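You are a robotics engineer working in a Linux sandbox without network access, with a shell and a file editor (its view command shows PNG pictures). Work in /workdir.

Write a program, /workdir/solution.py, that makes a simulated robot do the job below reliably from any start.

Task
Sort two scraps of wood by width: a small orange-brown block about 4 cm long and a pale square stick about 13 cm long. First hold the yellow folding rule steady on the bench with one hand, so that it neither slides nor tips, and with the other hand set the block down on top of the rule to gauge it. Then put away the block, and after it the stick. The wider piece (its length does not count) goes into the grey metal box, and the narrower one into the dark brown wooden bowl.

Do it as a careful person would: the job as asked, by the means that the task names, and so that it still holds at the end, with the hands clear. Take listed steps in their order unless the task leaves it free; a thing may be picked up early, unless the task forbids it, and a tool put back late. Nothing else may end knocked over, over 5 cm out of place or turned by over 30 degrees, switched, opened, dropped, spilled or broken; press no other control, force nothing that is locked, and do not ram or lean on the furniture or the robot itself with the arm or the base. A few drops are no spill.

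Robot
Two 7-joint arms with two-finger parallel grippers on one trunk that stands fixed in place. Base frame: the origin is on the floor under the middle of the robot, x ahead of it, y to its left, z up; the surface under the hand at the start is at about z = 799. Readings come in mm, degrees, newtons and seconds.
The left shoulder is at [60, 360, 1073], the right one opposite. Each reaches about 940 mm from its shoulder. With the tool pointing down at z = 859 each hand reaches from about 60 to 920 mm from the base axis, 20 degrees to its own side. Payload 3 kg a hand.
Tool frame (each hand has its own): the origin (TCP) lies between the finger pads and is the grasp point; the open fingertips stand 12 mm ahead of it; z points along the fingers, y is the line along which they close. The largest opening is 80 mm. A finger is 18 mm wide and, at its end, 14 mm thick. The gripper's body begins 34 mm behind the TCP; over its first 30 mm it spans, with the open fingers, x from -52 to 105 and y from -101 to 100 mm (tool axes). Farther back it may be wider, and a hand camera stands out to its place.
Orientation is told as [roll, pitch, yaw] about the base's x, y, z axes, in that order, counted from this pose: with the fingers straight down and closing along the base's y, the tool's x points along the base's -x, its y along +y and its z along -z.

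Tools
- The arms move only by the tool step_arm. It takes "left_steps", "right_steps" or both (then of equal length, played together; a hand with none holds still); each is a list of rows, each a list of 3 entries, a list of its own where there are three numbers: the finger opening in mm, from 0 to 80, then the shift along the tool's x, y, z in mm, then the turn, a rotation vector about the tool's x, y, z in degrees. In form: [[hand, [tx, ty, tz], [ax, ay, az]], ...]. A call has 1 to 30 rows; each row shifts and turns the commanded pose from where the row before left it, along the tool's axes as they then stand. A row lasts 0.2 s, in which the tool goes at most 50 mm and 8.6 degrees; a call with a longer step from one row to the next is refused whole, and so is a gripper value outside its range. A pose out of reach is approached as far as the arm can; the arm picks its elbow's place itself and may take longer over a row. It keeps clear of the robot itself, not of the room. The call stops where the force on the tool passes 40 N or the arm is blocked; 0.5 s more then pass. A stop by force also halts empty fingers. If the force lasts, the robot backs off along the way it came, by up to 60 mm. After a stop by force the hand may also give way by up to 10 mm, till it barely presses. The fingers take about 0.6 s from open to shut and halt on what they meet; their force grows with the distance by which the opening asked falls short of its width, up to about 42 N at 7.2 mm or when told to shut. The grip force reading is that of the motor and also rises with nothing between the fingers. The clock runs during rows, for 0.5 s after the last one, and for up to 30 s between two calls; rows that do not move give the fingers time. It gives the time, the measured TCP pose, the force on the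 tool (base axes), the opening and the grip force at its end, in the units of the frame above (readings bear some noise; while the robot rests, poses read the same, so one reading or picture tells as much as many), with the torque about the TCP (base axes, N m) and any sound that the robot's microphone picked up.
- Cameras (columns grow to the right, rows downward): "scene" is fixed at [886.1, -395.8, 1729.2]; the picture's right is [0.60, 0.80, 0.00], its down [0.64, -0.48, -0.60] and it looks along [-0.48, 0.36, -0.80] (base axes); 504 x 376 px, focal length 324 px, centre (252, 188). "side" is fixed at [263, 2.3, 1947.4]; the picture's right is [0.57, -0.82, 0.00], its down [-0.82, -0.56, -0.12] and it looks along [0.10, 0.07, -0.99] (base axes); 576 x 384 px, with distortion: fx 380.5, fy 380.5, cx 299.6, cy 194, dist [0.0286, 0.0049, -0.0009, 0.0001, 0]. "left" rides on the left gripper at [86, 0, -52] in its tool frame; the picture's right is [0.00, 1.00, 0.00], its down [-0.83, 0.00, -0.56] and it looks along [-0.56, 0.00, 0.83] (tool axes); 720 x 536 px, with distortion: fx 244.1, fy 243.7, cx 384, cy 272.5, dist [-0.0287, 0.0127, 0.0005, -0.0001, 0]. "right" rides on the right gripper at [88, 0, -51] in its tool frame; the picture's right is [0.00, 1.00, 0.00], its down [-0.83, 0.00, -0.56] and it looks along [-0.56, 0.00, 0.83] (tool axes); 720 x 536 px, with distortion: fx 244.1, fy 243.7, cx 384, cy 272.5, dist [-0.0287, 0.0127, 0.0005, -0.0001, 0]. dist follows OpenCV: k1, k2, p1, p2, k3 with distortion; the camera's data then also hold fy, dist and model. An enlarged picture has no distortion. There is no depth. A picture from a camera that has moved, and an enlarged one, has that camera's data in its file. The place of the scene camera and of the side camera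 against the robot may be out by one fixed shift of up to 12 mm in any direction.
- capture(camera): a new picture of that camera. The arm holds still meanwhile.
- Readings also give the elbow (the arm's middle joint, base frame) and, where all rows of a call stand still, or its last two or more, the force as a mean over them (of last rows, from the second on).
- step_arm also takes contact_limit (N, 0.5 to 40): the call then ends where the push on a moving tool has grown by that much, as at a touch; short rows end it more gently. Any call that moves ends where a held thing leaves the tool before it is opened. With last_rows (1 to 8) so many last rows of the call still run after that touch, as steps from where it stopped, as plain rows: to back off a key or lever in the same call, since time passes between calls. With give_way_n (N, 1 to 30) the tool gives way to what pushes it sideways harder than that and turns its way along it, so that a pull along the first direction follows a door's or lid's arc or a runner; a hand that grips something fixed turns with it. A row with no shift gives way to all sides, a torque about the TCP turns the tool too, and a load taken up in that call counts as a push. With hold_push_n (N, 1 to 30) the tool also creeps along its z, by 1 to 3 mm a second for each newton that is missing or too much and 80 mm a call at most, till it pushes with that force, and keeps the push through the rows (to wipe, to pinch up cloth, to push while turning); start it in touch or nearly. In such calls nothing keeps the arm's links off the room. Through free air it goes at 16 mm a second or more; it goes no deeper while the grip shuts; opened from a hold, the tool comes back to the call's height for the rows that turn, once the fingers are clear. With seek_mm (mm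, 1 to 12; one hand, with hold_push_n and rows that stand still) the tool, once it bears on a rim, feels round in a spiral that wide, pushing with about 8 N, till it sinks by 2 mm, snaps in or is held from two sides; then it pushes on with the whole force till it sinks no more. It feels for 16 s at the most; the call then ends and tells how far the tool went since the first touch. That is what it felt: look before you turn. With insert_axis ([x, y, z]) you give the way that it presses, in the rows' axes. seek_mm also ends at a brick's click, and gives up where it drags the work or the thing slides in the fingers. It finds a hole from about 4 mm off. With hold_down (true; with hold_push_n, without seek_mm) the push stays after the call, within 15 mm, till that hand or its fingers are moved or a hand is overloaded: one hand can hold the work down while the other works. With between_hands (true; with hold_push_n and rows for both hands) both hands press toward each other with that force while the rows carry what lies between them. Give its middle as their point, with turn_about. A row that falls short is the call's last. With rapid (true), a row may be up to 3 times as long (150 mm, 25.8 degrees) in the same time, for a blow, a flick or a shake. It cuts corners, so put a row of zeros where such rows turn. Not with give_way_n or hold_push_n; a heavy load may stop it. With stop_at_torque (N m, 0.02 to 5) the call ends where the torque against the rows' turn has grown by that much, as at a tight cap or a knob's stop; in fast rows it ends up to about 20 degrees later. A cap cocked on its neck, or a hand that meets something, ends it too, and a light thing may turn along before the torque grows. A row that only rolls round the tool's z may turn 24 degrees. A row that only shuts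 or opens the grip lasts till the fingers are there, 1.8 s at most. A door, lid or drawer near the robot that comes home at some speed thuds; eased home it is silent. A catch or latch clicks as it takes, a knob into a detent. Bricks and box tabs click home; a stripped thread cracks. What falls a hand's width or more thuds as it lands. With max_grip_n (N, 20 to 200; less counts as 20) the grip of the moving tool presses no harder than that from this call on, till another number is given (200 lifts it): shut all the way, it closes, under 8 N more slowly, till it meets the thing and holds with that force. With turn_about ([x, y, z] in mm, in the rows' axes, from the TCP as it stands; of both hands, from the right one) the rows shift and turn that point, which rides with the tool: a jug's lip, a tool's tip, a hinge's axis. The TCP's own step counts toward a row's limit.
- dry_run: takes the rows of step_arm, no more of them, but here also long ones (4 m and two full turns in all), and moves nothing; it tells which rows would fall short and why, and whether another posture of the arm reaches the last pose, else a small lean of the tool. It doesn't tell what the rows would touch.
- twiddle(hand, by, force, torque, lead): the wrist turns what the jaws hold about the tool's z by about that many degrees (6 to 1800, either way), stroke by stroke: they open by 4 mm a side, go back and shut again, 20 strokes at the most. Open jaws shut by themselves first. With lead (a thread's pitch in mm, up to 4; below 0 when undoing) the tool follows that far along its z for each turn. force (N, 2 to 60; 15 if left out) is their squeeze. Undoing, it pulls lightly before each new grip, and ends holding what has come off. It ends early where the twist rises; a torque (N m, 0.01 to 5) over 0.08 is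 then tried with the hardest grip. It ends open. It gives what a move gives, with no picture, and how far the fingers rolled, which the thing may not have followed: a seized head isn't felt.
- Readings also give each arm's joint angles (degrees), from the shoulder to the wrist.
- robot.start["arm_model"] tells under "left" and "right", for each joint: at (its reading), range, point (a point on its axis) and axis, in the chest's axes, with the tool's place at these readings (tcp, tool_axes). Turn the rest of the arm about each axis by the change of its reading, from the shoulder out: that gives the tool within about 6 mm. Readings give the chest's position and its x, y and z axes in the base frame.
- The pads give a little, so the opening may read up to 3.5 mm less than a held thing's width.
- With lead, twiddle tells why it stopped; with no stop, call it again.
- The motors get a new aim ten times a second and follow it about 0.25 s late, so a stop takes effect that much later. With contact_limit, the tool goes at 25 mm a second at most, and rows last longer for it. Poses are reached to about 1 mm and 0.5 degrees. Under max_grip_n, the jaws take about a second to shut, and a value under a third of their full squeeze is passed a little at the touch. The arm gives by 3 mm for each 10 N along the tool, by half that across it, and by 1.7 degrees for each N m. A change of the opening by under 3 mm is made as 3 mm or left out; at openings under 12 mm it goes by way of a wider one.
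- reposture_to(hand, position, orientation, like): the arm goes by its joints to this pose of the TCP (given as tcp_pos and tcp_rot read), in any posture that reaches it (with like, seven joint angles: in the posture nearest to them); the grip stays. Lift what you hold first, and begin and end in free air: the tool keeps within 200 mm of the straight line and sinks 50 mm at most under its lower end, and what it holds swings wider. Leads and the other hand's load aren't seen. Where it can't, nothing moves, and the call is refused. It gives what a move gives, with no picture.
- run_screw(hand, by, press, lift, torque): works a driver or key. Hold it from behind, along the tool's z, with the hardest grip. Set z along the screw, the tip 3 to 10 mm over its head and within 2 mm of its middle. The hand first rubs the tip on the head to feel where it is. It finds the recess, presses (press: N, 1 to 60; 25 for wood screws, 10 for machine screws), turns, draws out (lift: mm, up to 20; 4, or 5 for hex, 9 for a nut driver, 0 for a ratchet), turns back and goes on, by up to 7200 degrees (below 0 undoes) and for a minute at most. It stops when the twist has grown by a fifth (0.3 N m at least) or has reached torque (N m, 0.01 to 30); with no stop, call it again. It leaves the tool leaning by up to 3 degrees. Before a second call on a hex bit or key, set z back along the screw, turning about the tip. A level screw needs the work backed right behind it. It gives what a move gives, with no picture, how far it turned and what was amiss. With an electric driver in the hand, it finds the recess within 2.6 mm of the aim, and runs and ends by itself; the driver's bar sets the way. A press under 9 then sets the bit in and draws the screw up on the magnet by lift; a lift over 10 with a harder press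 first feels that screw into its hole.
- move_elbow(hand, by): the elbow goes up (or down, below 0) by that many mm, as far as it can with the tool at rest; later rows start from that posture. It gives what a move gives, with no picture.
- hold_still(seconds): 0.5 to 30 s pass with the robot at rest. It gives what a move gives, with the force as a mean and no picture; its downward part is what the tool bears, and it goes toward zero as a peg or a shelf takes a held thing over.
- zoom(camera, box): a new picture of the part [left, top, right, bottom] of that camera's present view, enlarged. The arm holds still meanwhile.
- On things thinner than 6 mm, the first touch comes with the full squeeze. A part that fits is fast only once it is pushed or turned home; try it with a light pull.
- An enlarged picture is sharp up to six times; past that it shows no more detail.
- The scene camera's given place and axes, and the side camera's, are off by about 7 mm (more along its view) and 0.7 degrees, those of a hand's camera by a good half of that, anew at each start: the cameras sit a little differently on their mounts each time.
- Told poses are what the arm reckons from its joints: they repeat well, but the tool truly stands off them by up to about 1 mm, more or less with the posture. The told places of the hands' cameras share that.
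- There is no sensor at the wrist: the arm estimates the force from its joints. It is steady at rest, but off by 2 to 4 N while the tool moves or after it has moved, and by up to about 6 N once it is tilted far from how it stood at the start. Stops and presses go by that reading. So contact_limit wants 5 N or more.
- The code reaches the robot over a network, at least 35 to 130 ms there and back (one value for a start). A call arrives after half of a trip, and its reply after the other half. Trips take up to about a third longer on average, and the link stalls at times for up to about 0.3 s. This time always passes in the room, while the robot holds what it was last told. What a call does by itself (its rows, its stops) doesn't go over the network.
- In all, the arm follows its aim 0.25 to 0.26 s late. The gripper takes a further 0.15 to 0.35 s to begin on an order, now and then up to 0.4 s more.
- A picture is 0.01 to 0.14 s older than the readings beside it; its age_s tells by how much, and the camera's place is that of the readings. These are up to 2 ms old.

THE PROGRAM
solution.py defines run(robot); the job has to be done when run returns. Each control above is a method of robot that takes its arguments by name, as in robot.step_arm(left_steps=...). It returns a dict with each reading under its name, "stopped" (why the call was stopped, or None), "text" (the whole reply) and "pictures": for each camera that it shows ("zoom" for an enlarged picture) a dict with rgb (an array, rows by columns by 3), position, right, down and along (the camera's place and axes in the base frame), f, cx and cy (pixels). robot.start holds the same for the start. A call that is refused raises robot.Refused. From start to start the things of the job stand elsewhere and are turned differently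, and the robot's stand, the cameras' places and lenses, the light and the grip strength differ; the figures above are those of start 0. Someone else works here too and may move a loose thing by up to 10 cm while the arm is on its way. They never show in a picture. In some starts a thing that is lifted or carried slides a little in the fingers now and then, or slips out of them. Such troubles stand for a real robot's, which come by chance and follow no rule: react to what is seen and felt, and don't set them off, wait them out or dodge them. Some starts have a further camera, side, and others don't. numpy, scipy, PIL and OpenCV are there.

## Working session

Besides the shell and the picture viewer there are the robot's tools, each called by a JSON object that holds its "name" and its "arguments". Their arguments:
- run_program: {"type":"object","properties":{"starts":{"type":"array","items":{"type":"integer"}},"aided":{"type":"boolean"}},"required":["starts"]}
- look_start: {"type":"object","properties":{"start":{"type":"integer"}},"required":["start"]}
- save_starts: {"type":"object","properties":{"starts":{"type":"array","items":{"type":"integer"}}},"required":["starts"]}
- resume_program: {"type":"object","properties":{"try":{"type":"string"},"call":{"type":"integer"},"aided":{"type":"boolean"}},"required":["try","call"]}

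Start 0 reads:
clock: 0.0
left_tcp_pos: [540.2, 385.8, 1179.9]
left_tcp_rot: [0.0, 0.0, 0.1]
left_contact_force: [0.0, 0.0, 0.0]
left_wrist_torque: [0.0, 0.0, 0.0]
left_width: 80.0
left_finger_force: 0.0
left_joint angles: [-1.8, -14.6, -1.1, 118.6, -0.2, 76.0, -2.7]
left_elbow: [60.0, 362.0, 1400.1]
right_tcp_pos: [406.3, -61.7, 1100.8]
right_tcp_rot: [0.0, 0.0, -0.1]
right_contact_force: [0.0, 0.0, 0.0]
right_wrist_torque: [0.0, 0.0, 0.0]
right_width: 80.0
right_finger_force: 0.1
right_joint angles: [32.0, -17.1, 8.1, 132.5, 2.6, 64.5, 38.7]
right_elbow: [41.1, -357.9, 1398.9]
chest position: [0.1, 0.0, 1073.0]
chest axes: [[1.0, 0.0, 0.0], [0.0, 1.0, 0.0], [0.0, 0.0, 1.0]]
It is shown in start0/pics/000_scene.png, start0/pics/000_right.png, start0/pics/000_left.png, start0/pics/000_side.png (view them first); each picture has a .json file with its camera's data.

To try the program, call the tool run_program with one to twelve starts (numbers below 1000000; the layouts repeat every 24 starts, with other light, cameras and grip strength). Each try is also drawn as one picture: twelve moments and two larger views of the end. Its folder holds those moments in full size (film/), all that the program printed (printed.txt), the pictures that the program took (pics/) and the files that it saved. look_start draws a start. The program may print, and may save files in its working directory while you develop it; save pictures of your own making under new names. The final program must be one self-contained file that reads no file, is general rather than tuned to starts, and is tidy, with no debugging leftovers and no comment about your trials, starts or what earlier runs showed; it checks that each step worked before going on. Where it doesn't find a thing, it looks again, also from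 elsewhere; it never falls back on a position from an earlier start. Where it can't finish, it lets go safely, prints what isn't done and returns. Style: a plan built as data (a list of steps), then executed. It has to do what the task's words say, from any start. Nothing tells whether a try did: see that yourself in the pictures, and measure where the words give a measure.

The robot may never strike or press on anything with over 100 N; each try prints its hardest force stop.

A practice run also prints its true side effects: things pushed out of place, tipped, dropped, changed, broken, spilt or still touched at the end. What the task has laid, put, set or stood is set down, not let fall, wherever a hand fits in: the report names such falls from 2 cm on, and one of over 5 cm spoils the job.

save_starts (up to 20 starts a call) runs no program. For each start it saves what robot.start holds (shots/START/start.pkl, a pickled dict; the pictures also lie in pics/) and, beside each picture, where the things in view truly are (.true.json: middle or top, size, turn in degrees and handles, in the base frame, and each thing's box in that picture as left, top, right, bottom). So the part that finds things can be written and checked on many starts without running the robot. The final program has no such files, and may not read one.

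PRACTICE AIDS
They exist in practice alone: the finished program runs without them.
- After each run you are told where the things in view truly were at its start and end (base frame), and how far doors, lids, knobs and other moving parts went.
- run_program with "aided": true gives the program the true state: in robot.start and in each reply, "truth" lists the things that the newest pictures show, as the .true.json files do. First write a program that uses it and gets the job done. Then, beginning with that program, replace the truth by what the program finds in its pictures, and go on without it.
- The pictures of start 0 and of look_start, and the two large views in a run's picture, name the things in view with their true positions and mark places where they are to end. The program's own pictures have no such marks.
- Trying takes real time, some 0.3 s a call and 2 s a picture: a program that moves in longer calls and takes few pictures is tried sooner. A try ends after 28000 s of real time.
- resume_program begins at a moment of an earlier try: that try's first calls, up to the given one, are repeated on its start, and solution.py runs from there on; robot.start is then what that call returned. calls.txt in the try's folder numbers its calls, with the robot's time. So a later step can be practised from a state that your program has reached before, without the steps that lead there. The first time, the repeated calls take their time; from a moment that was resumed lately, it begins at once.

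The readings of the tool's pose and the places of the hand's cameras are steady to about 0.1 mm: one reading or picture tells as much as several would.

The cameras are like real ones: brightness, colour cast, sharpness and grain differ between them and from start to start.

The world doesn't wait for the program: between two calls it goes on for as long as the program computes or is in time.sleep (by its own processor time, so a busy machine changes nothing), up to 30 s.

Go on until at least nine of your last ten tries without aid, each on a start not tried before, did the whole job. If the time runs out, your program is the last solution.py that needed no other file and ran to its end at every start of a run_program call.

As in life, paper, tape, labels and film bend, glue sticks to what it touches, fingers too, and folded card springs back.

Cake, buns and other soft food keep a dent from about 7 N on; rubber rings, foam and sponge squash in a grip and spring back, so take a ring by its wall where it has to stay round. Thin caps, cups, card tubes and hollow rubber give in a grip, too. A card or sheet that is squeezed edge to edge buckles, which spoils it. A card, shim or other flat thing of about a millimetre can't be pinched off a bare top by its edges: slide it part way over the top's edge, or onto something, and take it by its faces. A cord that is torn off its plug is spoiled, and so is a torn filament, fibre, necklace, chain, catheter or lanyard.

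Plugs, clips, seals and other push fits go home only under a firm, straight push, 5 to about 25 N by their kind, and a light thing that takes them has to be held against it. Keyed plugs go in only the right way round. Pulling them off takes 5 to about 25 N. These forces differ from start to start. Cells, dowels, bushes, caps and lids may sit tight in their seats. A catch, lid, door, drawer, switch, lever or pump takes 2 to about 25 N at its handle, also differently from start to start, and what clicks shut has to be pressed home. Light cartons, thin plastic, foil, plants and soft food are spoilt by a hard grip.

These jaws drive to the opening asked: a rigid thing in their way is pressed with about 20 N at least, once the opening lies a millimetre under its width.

```bash
cd /workdir; ls -laR . | head -50; cat start0/pics/*.json; nproc; python3 -c "import cv2, scipy, numpy; print(cv2.__version__, scipy.__version__, numpy.__version__)"; pip list 2>/dev/null
```

```text
.:
total 16
drwxr-xr-x  4 agent agent 4096 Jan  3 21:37 .
drwxr-xr-x 22 root  root  4096 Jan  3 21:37 ..
drwxr-xr-x  2 agent agent 4096 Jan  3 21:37 pics
drwxr-xr-x  3 agent agent 4096 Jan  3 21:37 start0

./pics:
total 8
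drwxr-xr-x 2 agent agent 4096 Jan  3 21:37 .
drwxr-xr-x 4 agent agent 4096 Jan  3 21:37 ..

./start0:
total 12
drwxr-xr-x 3 agent agent 4096 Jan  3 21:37 .
drwxr-xr-x 4 agent agent 4096 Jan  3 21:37 ..
drwxr-xr-x 2 agent agent 4096 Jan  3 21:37 pics

./start0/pics:
total 1532
drwxr-xr-x 2 agent agent   4096 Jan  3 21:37 .
drwxr-xr-x 3 agent agent   4096 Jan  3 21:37 ..
-rw-r--r-- 1 agent agent    273 Jan  1  1970 000_left.json
-rw-r--r-- 1 agent agent 471549 Jan  1  1970 000_left.png
-rw-r--r-- 1 agent agent    273 Jan  1  1970 000_right.json
-rw-r--r-- 1 agent agent 432438 Jan  1  1970 000_right.png
-rw-r--r-- 1 agent agent    193 Jan  1  1970 000_scene.json
-rw-r--r-- 1 agent agent 290771 Jan  1  1970 000_scene.png
-rw-r--r-- 1 agent agent    272 Jan  1  1970 000_side.json
-rw-r--r-- 1 agent agent 343456 Jan  1  1970 000_side.png
{"position": [453.1, 385.8, 1232.6], "right": [-0.0017, 1.0, -0.0012], "down": [0.8269, 0.0021, 0.5622], "along": [0.5622, -0.0001, -0.827], "f": 244.1, "cx": 384.0, "cy": 272.5, "fy": 243.7, "dist": [-0.0287, 0.0127, 0.0005, -0.0001, 0], "model": "radial", "age_s": 0.082}{"position": [318.2, -61.2, 1153.2], "right": [0.0029, 1.0, -0.001], "down": [0.8271, -0.0019, 0.5621], "along": [0.5621, -0.0024, -0.8271], "f": 244.1, "cx": 384.0, "cy": 272.5, "fy": 243.7, "dist": [-0.0287, 0.0127, 0.0005, -0.0001, 0], "model": "radial", "age_s": 0.096}{"position": [886.1, -395.8, 1729.2], "right": [0.5987, 0.801, 0.0], "down": [0.638, -0.4769, -0.6046], "along": [-0.4843, 0.362, -0.7965], "f": 324.2, "cx": 252.0, "cy": 188.0, "age_s": 0.071}{"position": [263.0, 2.3, 1947.4], "right": [0.5656, -0.8247, 0.0], "down": [-0.8186, -0.5614, -0.1215], "along": [0.1002, 0.0687, -0.9926], "f": 380.5, "cx": 299.6, "cy": 194.0, "fy": 380.5, "dist": [0.0286, 0.0049, -0.0009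, 0.0001, 0], "model": "radial", "age_s": 0.098}2
4.12.0 1.16.1 2.3.5
```

View /workdir/start0/pics/000_scene.png

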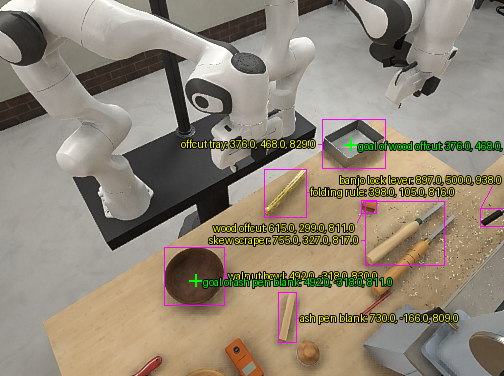

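View /workdir/start0/pics/000_right.png

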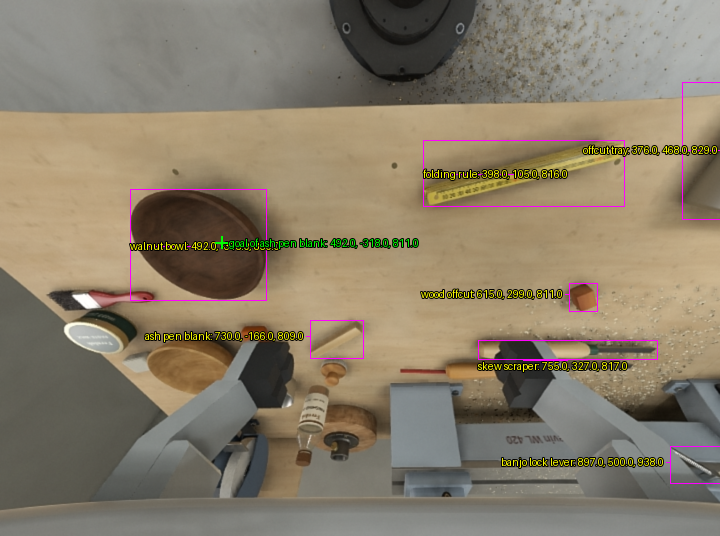

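View /workdir/start0/pics/000_left.png

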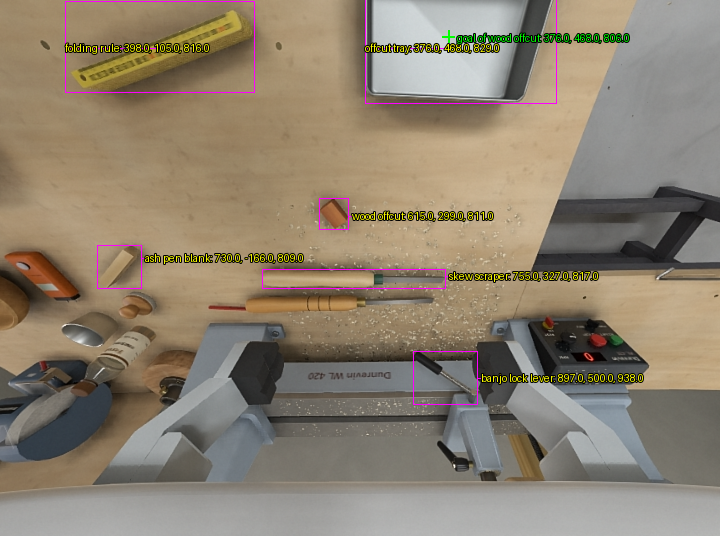

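View /workdir/start0/pics/000_side.png

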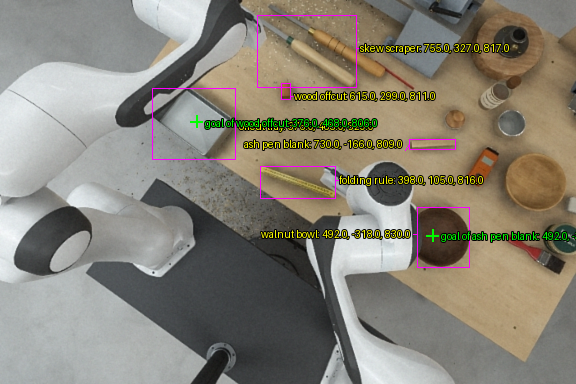

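{"name": "save_starts", "arguments": {"starts": [0,1,2,3,4,5,6,7,8,9,10,11,12,13,14,15,16,17,18,19]}}

```text
shots/0: start.pkl, pics/000_scene.true.json, pics/000_right.true.json, pics/000_left.true.json, pics/000_side.true.json
shots/1: start.pkl, pics/000_scene.true.json, pics/000_right.true.json, pics/000_left.true.json, pics/000_side.true.json
shots/2: start.pkl, pics/000_scene.true.json, pics/000_right.true.json, pics/000_left.true.json, pics/000_side.true.json
shots/3: start.pkl, pics/000_scene.true.json, pics/000_right.true.json, pics/000_left.true.json, pics/000_side.true.json
shots/4: start.pkl, pics/000_scene.true.json, pics/000_right.true.json, pics/000_left.true.json, pics/000_side.true.json
shots/5: start.pkl, pics/000_scene.true.json, pics/000_right.true.json, pics/000_left.true.json, pics/000_side.true.json
shots/6: start.pkl, pics/000_scene.true.json, pics/000_right.true.json, pics/000_left.true.json, pics/000_side.true.json
shots/7: start.pkl, pics/000_scene.true.json, pics/000_right.true.json, pics/000_left.true.json, pics/000_side.true.json
shots/8: start.pkl, pics/000_scene.true.json, pics/000_right.true.json, pics/000_left.true.json, pics/000_side.true.json
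shots/9: start.pkl, pics/000_scene.true.json, pics/000_right.true.json, pics/000_left.true.json, pics/000_side.true.json
shots/10: start.pkl, pics/000_scene.true.json, pics/000_right.true.json, pics/000_left.true.json, pics/000_side.true.json
shots/11: start.pkl, pics/000_scene.true.json, pics/000_right.true.json, pics/000_left.true.json, pics/000_side.true.json
shots/12: start.pkl, pics/000_scene.true.json, pics/000_right.true.json, pics/000_left.true.json, pics/000_side.true.json
shots/13: start.pkl, pics/000_scene.true.json, pics/000_right.true.json, pics/000_left.true.json, pics/000_side.true.json
shots/14: start.pkl, pics/000_scene.true.json, pics/000_right.true.json, pics/000_left.true.json, pics/000_side.true.json
shots/15: start.pkl, pics/000_scene.true.json, pics/000_right.true.json, pics/000_left.true.json, pics/000_side.true.json
shots/16: start.pkl, pics/000_scene.true.json, pics/000_right.true.json, pics/000_left.true.json, pics/000_side.true.json
shots/17: start.pkl, pics/000_scene.true.json, pics/000_right.true.json, pics/000_left.true.json, pics/000_side.true.json
shots/18: start.pkl, pics/000_scene.true.json, pics/000_right.true.json, pics/000_left.true.json, pics/000_side.true.json
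shots/19: start.pkl, pics/000_scene.true.json, pics/000_right.true.json, pics/000_left.true.json, pics/000_side.true.json
```

```bash
cd /workdir; ls shots/0 shots/0/pics; cat shots/0/pics/000_scene.true.json; python3 -c "
import pickle
d=pickle.load(open('shots/0/start.pkl','rb'))
for k,v in d.items():
    if k=='pictures':
        for c,p in v.items():
            print(c,{a:(b if a!='rgb' else b.shape) for a,b in p.items()})
    else: print(k,repr(v))
"
```

```text
shots/0:
pics
start.pkl

shots/0/pics:
000_left.json
000_left.png
000_left.true.json
000_right.json
000_right.png
000_right.true.json
000_scene.json
000_scene.png
000_scene.true.json
000_side.json
000_side.png
000_side.true.json
{"time_s": 0.0, "things": [{"name": "folding rule", "centre": [398.0, 105.0, 816.0], "size": [235.0, 17.0, 34.0], "yaw": 105.0, "tilt": 0, "foot_top_z": [799.0, 833.0], "box": [264, 169, 306, 217]}, {"name": "wood offcut", "centre": [615.0, 299.0, 811.0], "size": [42.0, 28.0, 24.0], "yaw": -146.0, "tilt": 0, "foot_top_z": [799.0, 823.0], "box": [361, 200, 376, 213]}, {"name": "offcut tray", "centre": [376.0, 468.0, 829.0], "size": [200.0, 140.0, 60.0], "yaw": -92.0, "tilt": 0, "foot_top_z": [799.0, 859.0], "box": [322, 119, 385, 168]}, {"name": "ash pen blank", "centre": [730.0, -166.0, 809.0], "size": [130.0, 20.0, 20.0], "yaw": 128.0, "tilt": 0, "foot_top_z": [799.0, 819.0], "box": [278, 292, 296, 342]}, {"name": "walnut bowl", "centre": [492.0, -318.0, 830.0], "size": [169.0, 165.0, 62.0], "yaw": 110.0, "tilt": 0, "foot_top_z": [799.0, 861.0], "box": [164, 247, 224, 305]}, {"name": "skew scraper", "centre": [755.0, 327.0, 817.0], "size": [380.0, 37.0, 37.0], "yaw": 89.0, "tilt": 9, "foot_top_z": [794.0, 839.0], "box": [365, 201, 444, 265]}, {"name": "banjo lock lever", "centre":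 [897.0, 500.0, 938.0], "handles": [[892.0, 479.0, 923.0]], "moves": "turns", "axis": [-1.0, -0.02, 0.0], "pivot": [933.0, 560.0, 980.0], "now": -0.0, "shut_open": [0.0, 70.0], "box": [480, 208, 504, 226]}]}stopped None
text 'clock: 0.0\nleft_tcp_pos: [540.2, 385.8, 1179.9]\nleft_tcp_rot: [0.0, 0.0, 0.1]\nleft_contact_force: [0.0, 0.0, 0.0]\nleft_wrist_torque: [0.0, 0.0, 0.0]\nleft_width: 80.0\nleft_finger_force: 0.0\nleft_joint angles: [-1.8, -14.6, -1.1, 118.6, -0.2, 76.0, -2.7]\nleft_elbow: [60.0, 362.0, 1400.1]\nright_tcp_pos: [406.3, -61.7, 1100.8]\nright_tcp_rot: [0.0, 0.0, -0.1]\nright_contact_force: [0.0, 0.0, 0.0]\nright_wrist_torque: [0.0, 0.0, 0.0]\nright_width: 80.0\nright_finger_force: 0.1\nright_joint angles: [32.0, -17.1, 8.1, 132.5, 2.6, 64.5, 38.7]\nright_elbow: [41.1, -357.9, 1398.9]\nchest position: [0.1, 0.0, 1073.0]\nchest axes: [[1.0, 0.0, 0.0], [0.0, 1.0, 0.0], [0.0, 0.0, 1.0]]'
clock 0.0
left_tcp_pos [540.2, 385.8, 1179.9]
left_tcp_rot [0.0, 0.0, 0.1]
left_contact_force [0.0, 0.0, 0.0]
left_wrist_torque [0.0, 0.0, 0.0]
left_width 80.0
left_finger_force 0.0
left_joint angles [-1.8, -14.6, -1.1, 118.6, -0.2, 76.0, -2.7]
left_elbow [60.0, 362.0, 1400.1]
right_tcp_pos [406.3, -61.7, 1100.8]
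right_tcp_rot [0.0, 0.0, -0.1]
right_contact_force [0.0, 0.0, 0.0]
right_wrist_torque [0.0, 0.0, 0.0]
right_width 80.0
right_finger_force 0.1
right_joint angles [32.0, -17.1, 8.1, 132.5, 2.6, 64.5, 38.7]
right_elbow [41.1, -357.9, 1398.9]
chest position [0.1, 0.0, 1073.0]
chest axes [[1.0, 0.0, 0.0], [0.0, 1.0, 0.0], [0.0, 0.0, 1.0]]
scene {'position': array([ 886.1, -395.8, 1729.2]), 'right': array([0.5987, 0.801 , 0.    ]), 'down': array([ 0.638 , -0.4769, -0.6046]), 'along': array([-0.4843,  0.362 , -0.7965]), 'f': 324.2, 'cx': 252.0, 'cy': 188.0, 'age_s': 0.071, 'rgb': (376, 504, 3)}
right {'position': array([ 318.2,  -61.2, 1153.2]), 'right': array([ 0.0029,  1.    , -0.001 ]), 'down': array([ 0.8271, -0.0019,  0.5621]), 'along': array([ 0.5621, -0.0024, -0.8271]), 'f': 244.1, 'cx': 384.0, 'cy': 272.5, 'fy': 243.7, 'dist': array([-0.0287,  0.0127,  0.0005, -0.0001,  0.    ]), 'model': 'radial', 'age_s': 0.096, 'rgb': (536, 720, 3)}
left {'position': array([ 453.1,  385.8, 1232.6]), 'right': array([-0.0017,  1.    , -0.0012]), 'down': array([0.8269, 0.0021, 0.5622]), 'along': array([ 5.622e-01, -1.000e-04, -8.270e-01]), 'f': 244.1, 'cx': 384.0, 'cy': 272.5, 'fy': 243.7, 'dist': array([-0.0287,  0.0127,  0.0005, -0.0001,  0.    ]), 'model': 'radial', 'age_s': 0.082, 'rgb': (536, 720, 3)}
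side {'position': array([ 263. ,    2.3, 1947.4]), 'right': array([ 0.5656, -0.8247,  0.    ]), 'down': array([-0.8186, -0.5614, -0.1215]), 'along': array([ 0.1002,  0.0687, -0.9926]), 'f': 380.5, 'cx': 299.6, 'cy': 194.0, 'fy': 380.5, 'dist': array([ 0.0286,  0.0049, -0.0009,  0.0001,  0.    ]), 'model': 'radial', 'age_s': 0.098, 'rgb': (384, 576, 3)}
arm_model {'left': {'at': [-1.8, -14.58, -1.15, 118.57, -0.25, 75.99, -2.71], 'range': [[-164.0, 164.0], [-99.0, 99.0], [-164.0, 164.0], [6.0, 174.0], [-164.0, 164.0], [-33.0, 179.0], [-209.0, 119.0]], 'point': [[60.0, 360.0, 0.0], [60.0, 360.0, 0.0], [-19.5, 357.5, 305.8], [60.2, 361.7, 326.6], [452.3, 381.5, 313.8], [452.3, 381.5, 313.8], [540.2, 385.8, 206.8]], 'axis': [[0.0, 0.0, -1.0], [-0.0314, 0.9995, 0.0], [0.2516, 0.0079, -0.9678], [-0.0507, 0.9987, -0.005], [-0.9691, -0.048, 0.2418], [-0.0496, 0.9988, -0.0009], [-0.0003, 0.0009, 1.0]], 'slides': [False, False, False, False, False, False, False], 'tcp': [540.2, 385.7, 106.8], 'tool_axes': [[-1.0, -0.0024, -0.0003], [-0.0024, 1.0, -0.0009], [0.0003, -0.0009, -1.0]]}, 'right': {'at': [31.99, -17.09, 8.1, 132.49, 2.62, 64.48, 38.73], 'range': [[-164.0, 164.0], [-99.0, 99.0], [-164.0, 164.0], [6.0, 174.0], [-164.0, 164.0], [-33.0, 179.0], [-209.0, 119.0]], 'point': [[60.0, -360.0, 0.0], [60.0, -360.0, 0.0], [-18.7, -409.2, 302.1], [41.3, -358.0, 326.1], [337.5, -116.7, 234.8], [337.5, -116.7, 234.8], [406.2, -61.8, 127.8]], 'axis': [[0.0, 0.0, 1.0], [-0.5298, 0.8481, 0.0], [-0.2492, -0.1557, 0.9559], [-0.6387, 0.7683, -0.0414], [0.7051, 0.5629, -0.4312], [-0.624, 0.7814, -0.0002], [-0.0001, -0.0004, -1.0]], 'slides': [False, False, False, False, False, False, False], 'tcp': [406.2, -61.8, 27.8], 'tool_axes': [[-1.0, 0.0021, 0.0001], [0.0021, 1.0, -0.0004], [-0.0001, -0.0004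, -1.0]]}}
```

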